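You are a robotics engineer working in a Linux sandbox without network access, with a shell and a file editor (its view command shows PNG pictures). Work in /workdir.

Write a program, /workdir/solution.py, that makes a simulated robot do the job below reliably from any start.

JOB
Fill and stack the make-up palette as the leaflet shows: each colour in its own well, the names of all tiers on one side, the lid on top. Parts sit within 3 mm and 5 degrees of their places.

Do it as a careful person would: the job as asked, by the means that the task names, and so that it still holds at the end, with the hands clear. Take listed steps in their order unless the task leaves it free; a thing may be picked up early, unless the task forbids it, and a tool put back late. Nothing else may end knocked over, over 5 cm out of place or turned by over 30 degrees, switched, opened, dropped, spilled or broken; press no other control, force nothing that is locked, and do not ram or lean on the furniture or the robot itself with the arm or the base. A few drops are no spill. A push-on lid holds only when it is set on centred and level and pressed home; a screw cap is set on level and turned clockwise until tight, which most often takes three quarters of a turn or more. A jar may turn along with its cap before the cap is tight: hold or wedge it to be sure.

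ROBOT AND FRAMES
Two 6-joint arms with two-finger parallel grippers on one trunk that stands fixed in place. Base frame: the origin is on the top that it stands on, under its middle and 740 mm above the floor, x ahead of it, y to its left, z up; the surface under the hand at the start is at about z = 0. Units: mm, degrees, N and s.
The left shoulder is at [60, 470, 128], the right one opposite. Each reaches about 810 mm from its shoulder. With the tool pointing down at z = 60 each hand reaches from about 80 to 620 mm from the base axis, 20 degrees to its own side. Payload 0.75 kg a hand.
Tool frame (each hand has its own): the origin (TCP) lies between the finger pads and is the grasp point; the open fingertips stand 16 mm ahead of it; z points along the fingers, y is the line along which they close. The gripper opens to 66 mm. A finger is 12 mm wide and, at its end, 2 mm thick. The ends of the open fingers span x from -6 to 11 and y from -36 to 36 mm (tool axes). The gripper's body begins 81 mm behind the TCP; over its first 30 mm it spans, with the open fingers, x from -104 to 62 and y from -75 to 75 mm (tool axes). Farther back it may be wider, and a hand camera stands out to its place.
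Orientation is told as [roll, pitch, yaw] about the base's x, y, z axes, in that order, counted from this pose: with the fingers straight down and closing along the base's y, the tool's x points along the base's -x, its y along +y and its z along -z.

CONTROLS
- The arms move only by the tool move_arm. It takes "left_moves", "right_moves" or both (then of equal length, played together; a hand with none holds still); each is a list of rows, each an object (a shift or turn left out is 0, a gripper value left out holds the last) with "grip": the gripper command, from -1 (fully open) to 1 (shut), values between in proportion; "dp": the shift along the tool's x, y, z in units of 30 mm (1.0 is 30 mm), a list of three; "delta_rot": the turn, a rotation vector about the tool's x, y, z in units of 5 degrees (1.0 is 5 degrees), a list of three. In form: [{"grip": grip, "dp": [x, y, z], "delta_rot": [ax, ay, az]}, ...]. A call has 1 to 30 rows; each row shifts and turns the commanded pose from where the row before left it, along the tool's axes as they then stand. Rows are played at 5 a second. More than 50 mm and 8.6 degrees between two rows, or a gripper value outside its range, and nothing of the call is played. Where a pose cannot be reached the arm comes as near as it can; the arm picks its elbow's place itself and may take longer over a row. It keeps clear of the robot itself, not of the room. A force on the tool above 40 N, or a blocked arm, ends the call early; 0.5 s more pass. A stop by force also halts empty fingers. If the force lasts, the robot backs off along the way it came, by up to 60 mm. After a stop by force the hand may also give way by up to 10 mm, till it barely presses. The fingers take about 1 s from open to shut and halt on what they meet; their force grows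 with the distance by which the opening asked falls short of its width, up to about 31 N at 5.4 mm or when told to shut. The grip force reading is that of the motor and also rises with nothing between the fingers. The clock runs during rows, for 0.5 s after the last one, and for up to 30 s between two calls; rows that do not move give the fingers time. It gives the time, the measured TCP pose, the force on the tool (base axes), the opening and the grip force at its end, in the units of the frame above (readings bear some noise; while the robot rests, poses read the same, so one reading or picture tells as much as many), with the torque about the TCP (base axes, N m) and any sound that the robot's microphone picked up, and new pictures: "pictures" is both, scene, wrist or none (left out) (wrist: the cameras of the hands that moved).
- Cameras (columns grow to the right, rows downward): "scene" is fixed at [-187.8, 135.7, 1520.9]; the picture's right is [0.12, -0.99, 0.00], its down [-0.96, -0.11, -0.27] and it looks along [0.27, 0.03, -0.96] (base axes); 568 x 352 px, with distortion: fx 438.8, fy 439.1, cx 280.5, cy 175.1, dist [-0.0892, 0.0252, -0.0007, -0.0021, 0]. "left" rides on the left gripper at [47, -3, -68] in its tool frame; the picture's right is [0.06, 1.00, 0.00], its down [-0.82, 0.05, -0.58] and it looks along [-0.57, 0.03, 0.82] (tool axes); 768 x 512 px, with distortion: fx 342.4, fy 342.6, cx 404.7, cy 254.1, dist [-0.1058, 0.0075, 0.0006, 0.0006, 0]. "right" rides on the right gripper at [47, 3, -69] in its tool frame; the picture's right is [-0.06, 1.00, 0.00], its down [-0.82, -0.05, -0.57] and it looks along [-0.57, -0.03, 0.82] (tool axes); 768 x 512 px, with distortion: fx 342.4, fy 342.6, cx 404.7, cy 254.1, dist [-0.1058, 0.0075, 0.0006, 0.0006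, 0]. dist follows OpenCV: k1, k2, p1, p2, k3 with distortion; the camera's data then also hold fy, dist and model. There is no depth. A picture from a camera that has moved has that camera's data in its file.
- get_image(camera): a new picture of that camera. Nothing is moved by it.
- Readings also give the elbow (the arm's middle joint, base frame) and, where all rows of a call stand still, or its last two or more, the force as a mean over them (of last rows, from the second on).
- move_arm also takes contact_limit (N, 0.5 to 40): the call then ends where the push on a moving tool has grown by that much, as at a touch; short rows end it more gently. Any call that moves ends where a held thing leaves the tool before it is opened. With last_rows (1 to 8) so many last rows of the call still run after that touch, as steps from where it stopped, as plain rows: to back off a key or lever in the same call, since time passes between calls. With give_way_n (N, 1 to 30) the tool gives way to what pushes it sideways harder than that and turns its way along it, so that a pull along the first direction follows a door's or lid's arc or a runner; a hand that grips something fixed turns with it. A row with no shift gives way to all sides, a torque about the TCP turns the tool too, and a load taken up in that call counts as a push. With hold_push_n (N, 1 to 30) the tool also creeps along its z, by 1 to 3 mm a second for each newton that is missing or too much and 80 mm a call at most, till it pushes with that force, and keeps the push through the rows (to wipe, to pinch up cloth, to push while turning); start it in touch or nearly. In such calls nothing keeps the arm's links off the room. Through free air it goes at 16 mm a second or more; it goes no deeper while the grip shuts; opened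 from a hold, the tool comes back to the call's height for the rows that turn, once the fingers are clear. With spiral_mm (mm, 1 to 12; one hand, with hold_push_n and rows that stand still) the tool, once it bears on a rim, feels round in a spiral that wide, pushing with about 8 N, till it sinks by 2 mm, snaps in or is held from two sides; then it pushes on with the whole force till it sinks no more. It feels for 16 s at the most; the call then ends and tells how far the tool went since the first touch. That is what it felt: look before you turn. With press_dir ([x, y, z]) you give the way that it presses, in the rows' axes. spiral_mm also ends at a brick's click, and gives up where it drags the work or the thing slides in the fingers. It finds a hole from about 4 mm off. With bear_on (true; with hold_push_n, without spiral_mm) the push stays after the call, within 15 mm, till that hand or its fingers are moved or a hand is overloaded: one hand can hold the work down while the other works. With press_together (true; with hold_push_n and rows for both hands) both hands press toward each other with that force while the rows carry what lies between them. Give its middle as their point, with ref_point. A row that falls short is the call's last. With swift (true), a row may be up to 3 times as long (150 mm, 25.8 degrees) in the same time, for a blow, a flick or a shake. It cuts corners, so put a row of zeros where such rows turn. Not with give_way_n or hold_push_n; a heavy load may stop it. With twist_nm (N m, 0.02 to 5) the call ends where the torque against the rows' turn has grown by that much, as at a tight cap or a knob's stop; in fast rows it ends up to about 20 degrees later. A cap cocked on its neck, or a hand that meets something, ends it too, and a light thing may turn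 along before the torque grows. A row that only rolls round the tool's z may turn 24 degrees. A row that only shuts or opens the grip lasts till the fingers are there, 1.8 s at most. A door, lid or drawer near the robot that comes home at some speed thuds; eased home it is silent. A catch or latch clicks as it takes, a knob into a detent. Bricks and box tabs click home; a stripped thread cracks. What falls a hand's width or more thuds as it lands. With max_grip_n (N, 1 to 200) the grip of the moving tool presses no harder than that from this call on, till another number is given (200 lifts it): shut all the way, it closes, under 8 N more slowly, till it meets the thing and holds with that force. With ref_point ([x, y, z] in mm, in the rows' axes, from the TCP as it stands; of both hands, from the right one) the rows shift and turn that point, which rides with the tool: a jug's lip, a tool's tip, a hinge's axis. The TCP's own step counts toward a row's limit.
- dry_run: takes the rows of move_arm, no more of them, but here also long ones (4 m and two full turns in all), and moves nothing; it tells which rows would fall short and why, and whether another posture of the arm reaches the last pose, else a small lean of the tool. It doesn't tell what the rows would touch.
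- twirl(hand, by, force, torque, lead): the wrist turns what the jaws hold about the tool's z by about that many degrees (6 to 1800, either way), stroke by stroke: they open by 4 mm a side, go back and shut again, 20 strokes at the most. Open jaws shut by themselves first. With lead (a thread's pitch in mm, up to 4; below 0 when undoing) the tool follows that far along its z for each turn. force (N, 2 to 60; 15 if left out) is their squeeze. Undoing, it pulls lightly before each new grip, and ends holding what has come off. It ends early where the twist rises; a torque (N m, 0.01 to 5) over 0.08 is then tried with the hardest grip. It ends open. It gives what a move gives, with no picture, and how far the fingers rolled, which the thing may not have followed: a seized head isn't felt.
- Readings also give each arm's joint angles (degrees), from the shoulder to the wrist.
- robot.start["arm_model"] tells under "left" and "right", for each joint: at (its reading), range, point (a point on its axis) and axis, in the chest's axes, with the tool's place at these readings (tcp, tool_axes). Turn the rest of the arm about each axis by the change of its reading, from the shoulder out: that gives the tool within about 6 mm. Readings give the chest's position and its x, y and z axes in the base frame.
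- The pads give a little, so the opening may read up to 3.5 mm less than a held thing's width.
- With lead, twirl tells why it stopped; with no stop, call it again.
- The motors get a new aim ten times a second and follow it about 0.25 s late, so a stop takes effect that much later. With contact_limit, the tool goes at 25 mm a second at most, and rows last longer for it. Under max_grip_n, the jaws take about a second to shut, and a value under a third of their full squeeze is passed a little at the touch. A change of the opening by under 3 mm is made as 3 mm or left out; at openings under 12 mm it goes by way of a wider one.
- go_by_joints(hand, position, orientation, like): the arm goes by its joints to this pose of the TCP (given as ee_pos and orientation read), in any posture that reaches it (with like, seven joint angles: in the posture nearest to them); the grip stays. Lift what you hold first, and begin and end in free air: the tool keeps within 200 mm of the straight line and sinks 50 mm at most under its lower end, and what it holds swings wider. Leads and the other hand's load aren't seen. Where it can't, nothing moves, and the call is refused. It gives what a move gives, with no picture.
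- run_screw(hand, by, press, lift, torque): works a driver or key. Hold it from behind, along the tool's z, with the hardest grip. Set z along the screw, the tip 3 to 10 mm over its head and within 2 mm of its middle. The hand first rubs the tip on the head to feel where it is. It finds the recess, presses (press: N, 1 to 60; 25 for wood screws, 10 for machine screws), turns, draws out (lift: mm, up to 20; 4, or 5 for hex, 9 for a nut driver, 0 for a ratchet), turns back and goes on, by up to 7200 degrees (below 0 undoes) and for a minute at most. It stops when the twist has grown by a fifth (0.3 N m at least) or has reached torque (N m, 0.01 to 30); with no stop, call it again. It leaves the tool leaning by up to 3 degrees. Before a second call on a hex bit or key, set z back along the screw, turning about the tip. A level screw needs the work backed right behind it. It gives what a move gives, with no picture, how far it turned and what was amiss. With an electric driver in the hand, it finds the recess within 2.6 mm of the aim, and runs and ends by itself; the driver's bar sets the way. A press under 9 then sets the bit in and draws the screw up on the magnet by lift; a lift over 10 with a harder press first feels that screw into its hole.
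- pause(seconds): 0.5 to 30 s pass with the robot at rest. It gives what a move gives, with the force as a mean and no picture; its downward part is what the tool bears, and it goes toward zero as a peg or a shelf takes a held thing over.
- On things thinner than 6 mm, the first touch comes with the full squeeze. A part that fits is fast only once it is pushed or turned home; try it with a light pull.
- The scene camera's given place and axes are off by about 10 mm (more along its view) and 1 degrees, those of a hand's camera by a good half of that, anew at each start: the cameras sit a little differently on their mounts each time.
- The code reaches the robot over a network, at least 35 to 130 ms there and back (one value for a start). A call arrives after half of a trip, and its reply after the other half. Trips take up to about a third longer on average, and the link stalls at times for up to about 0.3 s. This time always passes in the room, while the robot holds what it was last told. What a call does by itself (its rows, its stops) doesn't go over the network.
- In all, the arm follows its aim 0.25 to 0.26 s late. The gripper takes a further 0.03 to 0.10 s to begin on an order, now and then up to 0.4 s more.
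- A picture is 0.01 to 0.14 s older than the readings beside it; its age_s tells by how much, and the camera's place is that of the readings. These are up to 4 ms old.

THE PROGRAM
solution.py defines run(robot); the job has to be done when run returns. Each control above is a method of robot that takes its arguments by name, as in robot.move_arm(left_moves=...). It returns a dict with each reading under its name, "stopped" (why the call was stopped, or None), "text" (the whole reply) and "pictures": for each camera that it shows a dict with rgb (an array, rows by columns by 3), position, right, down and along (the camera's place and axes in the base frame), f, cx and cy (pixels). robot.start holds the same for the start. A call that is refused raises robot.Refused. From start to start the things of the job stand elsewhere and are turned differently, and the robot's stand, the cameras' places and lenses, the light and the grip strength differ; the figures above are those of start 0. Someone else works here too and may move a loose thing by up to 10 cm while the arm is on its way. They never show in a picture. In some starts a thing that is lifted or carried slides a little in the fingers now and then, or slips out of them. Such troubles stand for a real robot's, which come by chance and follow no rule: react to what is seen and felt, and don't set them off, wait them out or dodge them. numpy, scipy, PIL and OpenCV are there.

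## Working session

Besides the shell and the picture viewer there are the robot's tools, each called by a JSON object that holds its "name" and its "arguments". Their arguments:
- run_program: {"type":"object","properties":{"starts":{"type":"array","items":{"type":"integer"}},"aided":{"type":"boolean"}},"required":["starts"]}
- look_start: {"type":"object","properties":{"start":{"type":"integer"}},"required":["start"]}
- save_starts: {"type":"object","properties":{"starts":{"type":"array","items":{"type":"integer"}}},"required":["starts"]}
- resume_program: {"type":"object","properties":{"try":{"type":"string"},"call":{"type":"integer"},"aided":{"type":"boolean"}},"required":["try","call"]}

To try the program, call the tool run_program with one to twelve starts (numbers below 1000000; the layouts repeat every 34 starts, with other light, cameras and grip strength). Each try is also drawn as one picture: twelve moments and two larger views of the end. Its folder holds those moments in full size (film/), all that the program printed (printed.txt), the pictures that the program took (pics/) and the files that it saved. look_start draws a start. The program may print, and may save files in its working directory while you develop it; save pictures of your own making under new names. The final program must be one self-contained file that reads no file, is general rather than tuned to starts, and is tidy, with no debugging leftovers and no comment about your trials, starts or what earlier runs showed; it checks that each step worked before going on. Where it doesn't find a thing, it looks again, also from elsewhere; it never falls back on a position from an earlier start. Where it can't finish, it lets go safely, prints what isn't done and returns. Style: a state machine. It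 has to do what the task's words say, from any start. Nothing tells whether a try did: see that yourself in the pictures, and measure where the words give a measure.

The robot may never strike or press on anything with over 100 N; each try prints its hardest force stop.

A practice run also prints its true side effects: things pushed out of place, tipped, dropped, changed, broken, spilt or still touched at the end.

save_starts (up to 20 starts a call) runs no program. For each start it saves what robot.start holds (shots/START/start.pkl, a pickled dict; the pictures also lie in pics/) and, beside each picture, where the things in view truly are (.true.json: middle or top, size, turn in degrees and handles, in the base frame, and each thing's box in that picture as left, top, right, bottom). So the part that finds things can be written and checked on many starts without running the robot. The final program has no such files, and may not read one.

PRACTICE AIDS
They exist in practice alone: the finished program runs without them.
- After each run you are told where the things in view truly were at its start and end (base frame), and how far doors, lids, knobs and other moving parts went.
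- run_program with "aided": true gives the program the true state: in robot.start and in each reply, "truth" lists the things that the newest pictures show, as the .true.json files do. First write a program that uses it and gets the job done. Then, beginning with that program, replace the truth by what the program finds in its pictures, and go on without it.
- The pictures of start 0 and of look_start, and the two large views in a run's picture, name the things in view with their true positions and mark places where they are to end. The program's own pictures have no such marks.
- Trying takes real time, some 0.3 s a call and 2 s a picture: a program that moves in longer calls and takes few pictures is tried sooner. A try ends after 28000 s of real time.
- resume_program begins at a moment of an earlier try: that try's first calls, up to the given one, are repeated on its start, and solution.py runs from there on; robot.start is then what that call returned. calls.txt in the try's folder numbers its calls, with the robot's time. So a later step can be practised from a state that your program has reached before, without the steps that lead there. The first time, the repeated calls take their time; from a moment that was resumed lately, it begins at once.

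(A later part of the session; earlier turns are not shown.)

{"name": "run_program", "arguments": {"starts": [339,340,341,342,343,344,345,346,347,348,349]}}

```text
start 339: the program ran to its end; ended at 995 s after 463 calls; force stops 0; side effects: none; picture: runs/050_start339/film.png
truly, at the start (base frame, mm): palette base middle [307.0, 83.0, 11.0], turned -83.0 degrees; pink blush pan middle [463.0, -124.0, 5.0], turned 166.0 degrees; beige blush pan middle [488.0, 77.0, 5.0], turned -71.0 degrees; orange blush pan middle [357.0, 396.0, 5.0], turned 12.0 degrees; pink palette tier middle [87.0, 227.0, 11.0], turned 14.0 degrees; cream eyeshadow pan middle [158.0, 36.0, 6.0], turned 69.0 degrees; yellow eyeshadow pan middle [380.0, 151.0, 6.0], turned -88.0 degrees; orange eyeshadow pan middle [485.0, 289.0, 6.0], turned 139.0 degrees; red eyeshadow pan middle [176.0, -58.0, 6.0], turned 40.0 degrees; brown eyeshadow pan middle [461.0, -3.0, 6.0], turned -84.0 degrees; teal palette tier middle [261.0, 332.0, 11.0], turned -73.0 degrees; silver eyeshadow pan middle [73.0, -85.0, 6.0], turned -23.0 degrees; green eyeshadow pan middle [451.0, 151.0, 6.0], turned 75.0 degrees; blue eyeshadow pan middle [399.0, 286.0, 6.0], turned -99.0 degrees; purple eyeshadow pan middle [387.0, 217.0, 6.0], turned -76.0 degrees; black eyeshadow pan middle [395.0, 0.0, 6.0], turned 178.0 degrees
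truly, at the end (base frame, mm): palette base middle [308.0, 83.0, 11.0], turned -83.0 degrees; pink palette tier middle [308.0, 83.0, 27.0], turned -83.0 degrees; teal palette tier middle [308.0, 84.0, 43.0], turned -83.0 degrees; white palette tier middle [309.0, 84.0, 59.0], turned -83.0 degrees; eyeshadow applicator middle [304.0, 131.0, 69.0], turned -83.0 degrees; eyeshadow applicator middle [313.0, 38.0, 69.0], turned -84.0 degrees; palette lid middle [309.0, 84.0, 72.0], turned -84.0 degrees; face tissues box middle [700.0, -530.0, 60.0], turned -81.0 degrees
orange blush: it does not go down
silver pan: it does not go down
The palette is filled and closed.

start 340: the program ran to its end; ended at 1011 s after 402 calls; force stops 0; side effects: none; picture: runs/050_start340/film.png
truly, at the start (base frame, mm): palette base middle [325.0, 150.0, 11.0], turned -90.0 degrees; pink blush pan middle [421.0, 58.0, 5.0], turned -94.0 degrees; beige blush pan middle [358.0, 487.0, 5.0], turned -20.0 degrees; orange blush pan middle [421.0, 332.0, 5.0], turned -13.0 degrees; pink palette tier middle [86.0, 263.0, 11.0], turned 86.0 degrees; cream eyeshadow pan middle [238.0, 232.0, 6.0], turned -121.0 degrees; yellow eyeshadow pan middle [318.0, -20.0, 6.0], turned 106.0 degrees; orange eyeshadow pan middle [492.0, 324.0, 6.0], turned 14.0 degrees; red eyeshadow pan middle [401.0, 172.0, 6.0], turned 44.0 degrees; brown eyeshadow pan middle [308.0, 304.0, 6.0], turned -12.0 degrees; teal palette tier middle [459.0, 586.0, 11.0], turned -172.0 degrees; silver eyeshadow pan middle [580.0, -123.0, 6.0], turned 35.0 degrees; green eyeshadow pan middle [456.0, 226.0, 6.0], turned -2.0 degrees; blue eyeshadow pan middle [180.0, 194.0, 6.0], turned -141.0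 degrees; purple eyeshadow pan middle [487.0, 394.0, 6.0], turned 154.0 degrees; black eyeshadow pan middle [504.0, 183.0, 6.0], turned -21.0 degrees
truly, at the end (base frame, mm): palette base middle [325.0, 150.0, 11.0], turned -90.0 degrees; pink palette tier middle [325.0, 150.0, 27.0], turned -90.0 degrees; teal palette tier middle [325.0, 149.0, 43.0], turned -90.0 degrees; white palette tier middle [325.0, 149.0, 59.0], turned -90.0 degrees; palette lid middle [325.0, 148.0, 72.0], turned -90.0 degrees; face tissues box middle [700.0, -430.0, 60.0], turned -81.0 degrees
lid: it does not go down
lid: it does not go down
The palette is filled and closed.

start 341: the program ran to its end; ended at 1145 s after 507 calls; force stops 0; side effects: none; picture: runs/050_start341/film.png
truly, at the start (base frame, mm): palette base middle [296.0, 161.0, 11.0], turned -83.0 degrees; pink blush pan middle [417.0, 119.0, 5.0], turned 175.0 degrees; beige blush pan middle [402.0, 188.0, 5.0], turned 179.0 degrees; orange blush pan middle [451.0, 439.0, 5.0], turned 85.0 degrees; pink palette tier middle [208.0, 392.0, 11.0], turned -91.0 degrees; cream eyeshadow pan middle [389.0, -51.0, 6.0], turned -141.0 degrees; yellow eyeshadow pan middle [333.0, -10.0, 6.0], turned -15.0 degrees; orange eyeshadow pan middle [210.0, 226.0, 6.0], turned -129.0 degrees; red eyeshadow pan middle [139.0, 187.0, 6.0], turned 32.0 degrees; brown eyeshadow pan middle [414.0, 359.0, 6.0], turned 112.0 degrees; teal palette tier middle [323.0, 382.0, 11.0], turned -79.0 degrees; silver eyeshadow pan middle [604.0, -143.0, 6.0], turned 176.0 degrees; green eyeshadow pan middle [270.0, -23.0, 6.0], turned 60.0 degrees; blue eyeshadow pan middle [271.0, -219.0, 6.0], turned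 -34.0 degrees; purple eyeshadow pan middle [138.0, 319.0, 6.0], turned 14.0 degrees; black eyeshadow pan middle [355.0, -140.0, 6.0], turned -48.0 degrees
truly, at the end (base frame, mm): palette base middle [296.0, 161.0, 11.0], turned -83.0 degrees; pink palette tier middle [297.0, 161.0, 27.0], turned -83.0 degrees; teal palette tier middle [297.0, 160.0, 43.0], turned -83.0 degrees; white palette tier middle [297.0, 161.0, 59.0], turned -84.0 degrees; palette lid middle [298.0, 160.0, 72.0], turned -84.0 degrees; face tissues box middle [650.0, -430.0, 60.0], turned -81.0 degrees
pink blush: it does not go down
orange blush: it does not go down
orange blush: it does not go down
cream pan: the fingers are not at the right height
cream pan: the fingers are not at the right height
silver pan: the fingers are not at the right height
purple pan: it does not go down
black pan: it does not go down
The palette is filled and closed.

start 342: the program ran to its end; ended at 950 s after 368 calls; force stops 0; side effects: none; picture: runs/050_start342/film.png
truly, at the start (base frame, mm): palette base middle [353.0, 26.0, 11.0], turned 88.0 degrees; pink blush pan middle [520.0, 47.0, 5.0], turned -70.0 degrees; beige blush pan middle [497.0, 189.0, 5.0], turned -72.0 degrees; orange blush pan middle [517.0, 378.0, 5.0], turned 25.0 degrees; pink palette tier middle [202.0, 276.0, 11.0], turned -25.0 degrees; cream eyeshadow pan middle [279.0, 116.0, 6.0], turned 38.0 degrees; yellow eyeshadow pan middle [613.0, -223.0, 6.0], turned -86.0 degrees; orange eyeshadow pan middle [422.0, 258.0, 6.0], turned 84.0 degrees; red eyeshadow pan middle [196.0, -17.0, 6.0], turned 63.0 degrees; brown eyeshadow pan middle [424.0, 210.0, 6.0], turned 170.0 degrees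; teal palette tier middle [355.0, 310.0, 11.0], turned -90.0 degrees; silver eyeshadow pan middle [505.0, -136.0, 6.0], turned 39.0 degrees; green eyeshadow pan middle [430.0, -14.0, 6.0], turned 38.0 degrees; blue eyeshadow pan middle [477.0, 122.0, 6.0], turned 6.0 degrees; purple eyeshadow pan middle [481.0, 274.0, 6.0], turned -33.0 degrees; black eyeshadow pan middle [489.0, -48.0, 6.0], turned 62.0 degrees
truly, at the end (base frame, mm): palette base middle [353.0, 26.0, 11.0], turned 88.0 degrees; pink palette tier middle [354.0, 26.0, 27.0], turned 88.0 degrees; teal palette tier middle [354.0, 26.0, 43.0], turned 88.0 degrees; white palette tier middle [354.0, 26.0, 59.0], turned 87.0 degrees; eyeshadow applicator middle [351.0, -21.0, 69.0], turned 87.0 degrees; palette lid middle [354.0, 27.0, 72.0], turned 87.0 degrees; face tissues box middle [700.0, -530.0, 60.0], turned -81.0 degrees
beige blush: it does not go down
yellow pan: it does not go down
The palette is filled and closed.

start 343: the program ran to its end; ended at 1054 s after 453 calls; force stops 0; side effects: none; picture: runs/050_start343/film.png
truly, at the start (base frame, mm): palette base middle [221.0, 118.0, 11.0], turned -5.0 degrees; pink blush pan middle [350.0, 35.0, 5.0], turned 27.0 degrees; beige blush pan middle [425.0, 81.0, 5.0], turned -172.0 degrees; orange blush pan middle [501.0, 333.0, 5.0], turned -143.0 degrees; pink palette tier middle [258.0, 502.0, 11.0], turned -75.0 degrees; cream eyeshadow pan middle [477.0, 473.0, 6.0], turned 172.0 degrees; yellow eyeshadow pan middle [648.0, -108.0, 6.0], turned -7.0 degrees; orange eyeshadow pan middle [265.0, 217.0, 6.0], turned 107.0 degrees; red eyeshadow pan middle [403.0, -202.0, 6.0], turned 69.0 degrees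; brown eyeshadow pan middle [237.0, 355.0, 6.0], turned -171.0 degrees; teal palette tier middle [355.0, 410.0, 11.0], turned -90.0 degrees; silver eyeshadow pan middle [554.0, -157.0, 6.0], turned -122.0 degrees; green eyeshadow pan middle [137.0, 223.0, 6.0], turned 128.0 degrees; blue eyeshadow pan middle [567.0, -102.0, 6.0], turned -54.0 degrees; purple eyeshadow pan middle [454.0, 184.0, 6.0], turned 168.0 degrees; black eyeshadow pan middle [504.0, 116.0, 6.0], turned -41.0 degrees
truly, at the end (base frame, mm): palette base middle [221.0, 118.0, 11.0], turned -5.0 degrees; pink palette tier middle [221.0, 119.0, 27.0], turned -5.0 degrees; teal palette tier middle [222.0, 119.0, 43.0], turned -5.0 degrees; white palette tier middle [222.0, 119.0, 59.0], turned -5.0 degrees; palette lid middle [221.0, 120.0, 72.0], turned -5.0 degrees; face tissues box middle [700.0, -430.0, 60.0], turned -81.0 degrees
lid: it does not go down
lid: it does not go down
The palette is filled and closed.

start 344: the program ran to its end; ended at 949 s after 368 calls; force stops 0; side effects: none; picture: runs/050_start344/film.png
truly, at the start (base frame, mm): palette base middle [151.0, 126.0, 11.0], turned -3.0 degrees; pink blush pan middle [242.0, 19.0, 5.0], turned -13.0 degrees; beige blush pan middle [456.0, 2.0, 5.0], turned -85.0 degrees; orange blush pan middle [421.0, 233.0, 5.0], turned 114.0 degrees; pink palette tier middle [276.0, 325.0, 11.0], turned -89.0 degrees; cream eyeshadow pan middle [348.0, 303.0, 6.0], turned 173.0 degrees; yellow eyeshadow pan middle [287.0, 76.0, 6.0], turned -54.0 degrees; orange eyeshadow pan middle [163.0, 220.0, 6.0], turned -147.0 degrees; red eyeshadow pan middle [281.0, -34.0, 6.0], turned -98.0 degrees;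 brown eyeshadow pan middle [394.0, 60.0, 6.0], turned -4.0 degrees; teal palette tier middle [423.0, 487.0, 11.0], turned 171.0 degrees; silver eyeshadow pan middle [401.0, -14.0, 6.0], turned 14.0 degrees; green eyeshadow pan middle [340.0, 220.0, 6.0], turned 170.0 degrees; blue eyeshadow pan middle [181.0, -25.0, 6.0], turned -167.0 degrees; purple eyeshadow pan middle [482.0, 208.0, 6.0], turned -62.0 degrees; black eyeshadow pan middle [443.0, -246.0, 6.0], turned -104.0 degrees
truly, at the end (base frame, mm): palette base middle [151.0, 126.0, 11.0], turned -3.0 degrees; pink palette tier middle [150.0, 126.0, 27.0], turned -3.0 degrees; teal palette tier middle [150.0, 127.0, 43.0], turned -3.0 degrees; white palette tier middle [151.0, 127.0, 59.0], turned -3.0 degrees; palette lid middle [151.0, 127.0, 72.0], turned 176.0 degrees; face tissues box middle [700.0, -530.0, 60.0], turned -81.0 degrees
beige blush: the fingers are not at the right height
silver pan: it does not go down
The palette is filled and closed.

start 345: the program ran to its end; ended at 1019 s after 441 calls; force stops 0; side effects: none; picture: runs/050_start345/film.png
truly, at the start (base frame, mm): palette base middle [311.0, -62.0, 11.0], turned -94.0 degrees; pink blush pan middle [497.0, -159.0, 5.0], turned 126.0 degrees; beige blush pan middle [439.0, -86.0, 5.0], turned -49.0 degrees; orange blush pan middle [526.0, 78.0, 5.0], turned 88.0 degrees; pink palette tier middle [237.0, 309.0, 11.0], turned 14.0 degrees; cream eyeshadow pan middle [335.0, 98.0, 6.0], turned 98.0 degrees; yellow eyeshadow pan middle [584.0, -361.0, 6.0], turned -49.0 degrees; orange eyeshadow pan middle [206.0, 114.0, 6.0], turned 78.0 degrees; red eyeshadow pan middle [358.0, -209.0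, 6.0], turned 63.0 degrees; brown eyeshadow pan middle [504.0, 162.0, 6.0], turned 20.0 degrees; teal palette tier middle [398.0, 271.0, 11.0], turned 82.0 degrees; silver eyeshadow pan middle [246.0, -214.0, 6.0], turned 66.0 degrees; green eyeshadow pan middle [613.0, 200.0, 6.0], turned -24.0 degrees; blue eyeshadow pan middle [400.0, 89.0, 6.0], turned -90.0 degrees; purple eyeshadow pan middle [428.0, 8.0, 6.0], turned -88.0 degrees; black eyeshadow pan middle [122.0, -20.0, 6.0], turned 120.0 degrees
truly, at the end (base frame, mm): palette base middle [311.0, -62.0, 11.0], turned -94.0 degrees; pink palette tier middle [310.0, -62.0, 27.0], turned -94.0 degrees; teal palette tier middle [310.0, -62.0, 43.0], turned -94.0 degrees; silver eyeshadow pan middle [315.0, 11.0, 54.0], turned -92.0 degrees; green eyeshadow pan middle [312.0, -25.0, 54.0], turned -95.0 degrees; blue eyeshadow pan middle [310.0, -61.0, 54.0], turned 177.0 degrees; black eyeshadow pan middle [304.0, -134.0, 54.0], turned 54.0 degrees; white palette tier middle [309.0, -62.0, 59.0], turned -94.0 degrees; eyeshadow applicator middle [306.0, -109.0, 69.0], turned -94.0 degrees; palette lid middle [309.0, -62.0, 72.0], turned 86.0 degrees; pen pot middle [700.0, 530.0, 50.0], turned -99.0 degrees; face tissues box middle [700.0, -630.0, 60.0], turned -81.0 degrees
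pink tier: the pink tier is not where it was
second applicator: the fingers are not at the right height
second applicator: the fingers are not at the right height
The palette is filled and closed.

start 346: the program ran to its end; ended at 1065 s after 432 calls; force stops 0; side effects: none; picture: runs/050_start346/film.png
truly, at the start (base frame, mm): palette base middle [197.0, -57.0, 11.0], turned -132.0 degrees; pink blush pan middle [347.0, -42.0, 5.0], turned 74.0 degrees; beige blush pan middle [483.0, 2.0, 5.0], turned -1.0 degrees; orange blush pan middle [367.0, -131.0, 5.0], turned 98.0 degrees; pink palette tier middle [178.0, 222.0, 11.0], turned 119.0 degrees; cream eyeshadow pan middle [465.0, 284.0, 6.0], turned 64.0 degrees; yellow eyeshadow pan middle [280.0, -231.0, 6.0], turned -57.0 degrees; orange eyeshadow pan middle [344.0, 378.0, 6.0], turned 42.0 degrees; red eyeshadow pan middle [498.0, -182.0, 6.0], turned -80.0 degrees; brown eyeshadow pan middle [409.0, 68.0, 6.0], turned 42.0 degrees; teal palette tier middle [376.0, 195.0, 11.0], turned -175.0 degrees; silver eyeshadow pan middle [406.0, 6.0, 6.0], turned 120.0 degrees; green eyeshadow pan middle [420.0, 124.0, 6.0], turned 136.0 degrees; blue eyeshadow pan middle [348.0, -212.0, 6.0], turned 164.0 degrees; purple eyeshadow pan middle [551.0, 261.0, 6.0], turned -45.0 degrees; black eyeshadow pan middle [354.0, 122.0, 6.0], turned 133.0 degrees
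truly, at the end (base frame, mm): palette base middle [197.0, -57.0, 11.0], turned -132.0 degrees; pink palette tier middle [198.0, -58.0, 27.0], turned -132.0 degrees; teal palette tier middle [198.0, -58.0, 43.0], turned -132.0 degrees; silver eyeshadow pan middle [247.0, -4.0, 54.0], turned -98.0 degrees; green eyeshadow pan middle [223.0, -32.0, 54.0], turned -75.0 degrees; blue eyeshadow pan middle [198.0, -59.0, 54.0], turned -52.0 degrees; purple eyeshadow pan middle [174.0, -86.0, 54.0], turned -90.0 degrees; black eyeshadow pan middle [149.0, -113.0, 54.0], turned -159.0 degrees; white palette tier middle [198.0, -59.0, 59.0], turned -132.0 degrees; eyeshadow applicator middle [230.0, -24.0, 69.0], turned -132.0 degrees; eyeshadow applicator middle [167.0, -93.0, 69.0], turned 47.0 degrees; palette lid middle [198.0, -58.0, 72.0], turned -132.0 degrees; face tissues box middle [700.0, -580.0, 60.0], turned -81.0 degrees; pen pot middle [700.0, 580.0, 50.0], turned -99.0 degrees
beige blush: it does not go down
red pan: it does not go down
brown pan: it does not go down
purple pan: it does not go down
purple pan: it does not go down
The palette is filled and closed.

start 347: the program ran to its end; ended at 1034 s after 412 calls; force stops 0; side effects: none; picture: runs/050_start347/film.png
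truly, at the start (base frame, mm): palette base middle [320.0, -37.0, 11.0], turned -92.0 degrees; pink blush pan middle [347.0, 105.0, 5.0], turned -81.0 degrees; beige blush pan middle [498.0, -85.0, 5.0], turned 141.0 degrees; orange blush pan middle [447.0, 135.0, 5.0], turned 162.0 degrees; pink palette tier middle [255.0, 187.0, 11.0], turned 97.0 degrees; cream eyeshadow pan middle [530.0, 249.0, 6.0], turned 66.0 degrees; yellow eyeshadow pan middle [301.0, -193.0, 6.0], turned 101.0 degrees; orange eyeshadow pan middle [115.0, 156.0, 6.0], turned 155.0 degrees; red eyeshadow pan middle [455.0, -187.0, 6.0], turned 111.0 degrees; brown eyeshadow pan middle [230.0, -66.0, 6.0], turned 34.0 degrees; teal palette tier middle [345.0, 258.0, 11.0], turned -90.0 degrees; silver eyeshadow pan middle [350.0, -445.0, 6.0], turned 48.0 degrees; green eyeshadow pan middle [172.0, 62.0, 6.0], turned -86.0 degrees; blue eyeshadow pan middle [391.0, -12.0, 6.0], turned -130.0 degrees; purple eyeshadow pan middle [440.0, 46.0, 6.0], turned -151.0 degrees; black eyeshadow pan middle [415.0, -338.0, 6.0], turned 46.0 degrees
truly, at the end (base frame, mm): palette base middle [320.0, -37.0, 11.0], turned -92.0 degrees; pink palette tier middle [320.0, -37.0, 27.0], turned -92.0 degrees; teal palette tier middle [320.0, -36.0, 43.0], turned -92.0 degrees; white palette tier middle [319.0, -36.0, 59.0], turned -92.0 degrees; eyeshadow applicator middle [321.0, 11.0, 69.0], turned -92.0 degrees; eyeshadow applicator middle [317.0, -83.0, 69.0], turned -92.0 degrees; palette lid middle [319.0, -35.0, 72.0], turned -92.0 degrees; pen pot middle [700.0, 530.0, 50.0], turned -99.0 degrees
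beige blush: it does not go down
The palette is filled and closed.

start 348: the program ran to its end; ended at 910 s after 451 calls; force stops 0; side effects: none; picture: runs/050_start348/film.png
truly, at the start (base frame, mm): palette base middle [283.0, 30.0, 11.0], turned 85.0 degrees; pink blush pan middle [466.0, 53.0, 5.0], turned 49.0 degrees; beige blush pan middle [476.0, 301.0, 5.0], turned -91.0 degrees; orange blush pan middle [371.0, 150.0, 5.0], turned -12.0 degrees; pink palette tier middle [125.0, 288.0, 11.0], turned 25.0 degrees; cream eyeshadow pan middle [116.0, 23.0, 6.0], turned -86.0 degrees; yellow eyeshadow pan middle [554.0, -232.0, 6.0], turned -156.0 degrees; orange eyeshadow pan middle [424.0, 349.0, 6.0], turned 128.0 degrees; red eyeshadow pan middle [82.0, 118.0, 6.0], turned -56.0 degrees; brown eyeshadow pan middle [425.0, -302.0, 6.0], turned 52.0 degrees; teal palette tier middle [281.0, 299.0, 11.0], turned -92.0 degrees; silver eyeshadow pan middle [363.0, -438.0, 6.0], turned 145.0 degrees; green eyeshadow pan middle [373.0, 14.0, 6.0], turned -162.0 degrees; blue eyeshadow pan middle [255.0, -377.0, 6.0], turned 62.0 degrees; purple eyeshadow pan middle [196.0, 73.0, 6.0], turned 32.0 degrees; black eyeshadow pan middle [196.0, -66.0, 6.0], turned -179.0 degrees
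truly, at the end (base frame, mm): palette base middle [283.0, 30.0, 11.0], turned 85.0 degrees; pink palette tier middle [283.0, 30.0, 27.0], turned 85.0 degrees; teal palette tier middle [283.0, 31.0, 43.0], turned 85.0 degrees; blue eyeshadow pan middle [283.0, 31.0, 54.0], turned -159.0 degrees; purple eyeshadow pan middle [286.0, 67.0, 54.0], turned -52.0 degrees; black eyeshadow pan middle [289.0, 103.0, 54.0], turned 114.0 degrees; white palette tier middle [283.0, 31.0, 59.0], turned 85.0 degrees; palette lid middle [283.0, 31.0, 72.0], turned -96.0 degrees; face tissues box middle [650.0, -580.0, 60.0], turned -81.0 degrees; pen pot middle [650.0, 580.0, 50.0], turned -99.0 degrees
The palette is filled and closed.

start 349: the program ran to its end; ended at 923 s after 374 calls; force stops 0; side effects: none; picture: runs/050_start349/film.png
truly, at the start (base frame, mm): palette base middle [299.0, 73.0, 11.0], turned -108.0 degrees; pink blush pan middle [576.0, 356.0, 5.0], turned 92.0 degrees; beige blush pan middle [454.0, 369.0, 5.0], turned -15.0 degrees; orange blush pan middle [249.0, 239.0, 5.0], turned -78.0 degrees; pink palette tier middle [207.0, 384.0, 11.0], turned -94.0 degrees; cream eyeshadow pan middle [77.0, 326.0, 6.0], turned 12.0 degrees; yellow eyeshadow pan middle [425.0, 26.0, 6.0], turned 125.0 degrees; orange eyeshadow pan middle [208.0, 111.0, 6.0], turned -27.0 degrees; red eyeshadow pan middle [154.0, 210.0, 6.0], turned 130.0 degrees; brown eyeshadow pan middle [364.0, -133.0, 6.0], turned 131.0 degrees; teal palette tier middle [308.0, 383.0, 11.0], turned -83.0 degrees; silver eyeshadow pan middle [439.0, -241.0, 6.0], turned 159.0 degrees; green eyeshadow pan middle [386.0, 322.0, 6.0], turned -167.0 degrees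; blue eyeshadow pan middle [129.0, -154.0, 6.0], turned -86.0 degrees; purple eyeshadow pan middle [465.0, 113.0, 6.0], turned 75.0 degrees; black eyeshadow pan middle [445.0, -116.0, 6.0], turned 61.0 degrees
truly, at the end (base frame, mm): palette base middle [296.0, 74.0, 11.0], turned -106.0 degrees; pink palette tier middle [297.0, 74.0, 27.0], turned -106.0 degrees; teal palette tier middle [298.0, 75.0, 43.0], turned -106.0 degrees; white palette tier middle [298.0, 75.0, 59.0], turned -107.0 degrees; eyeshadow applicator middle [311.0, 119.0, 69.0], turned 74.0 degrees; eyeshadow applicator middle [284.0, 30.0, 69.0], turned -106.0 degrees; palette lid middle [298.0, 75.0, 72.0], turned -106.0 degrees; face tissues box middle [650.0, -480.0, 60.0], turned -81.0 degrees; pen pot middle [650.0, 680.0, 50.0], turned -99.0 degrees
The palette is filled and closed.
```

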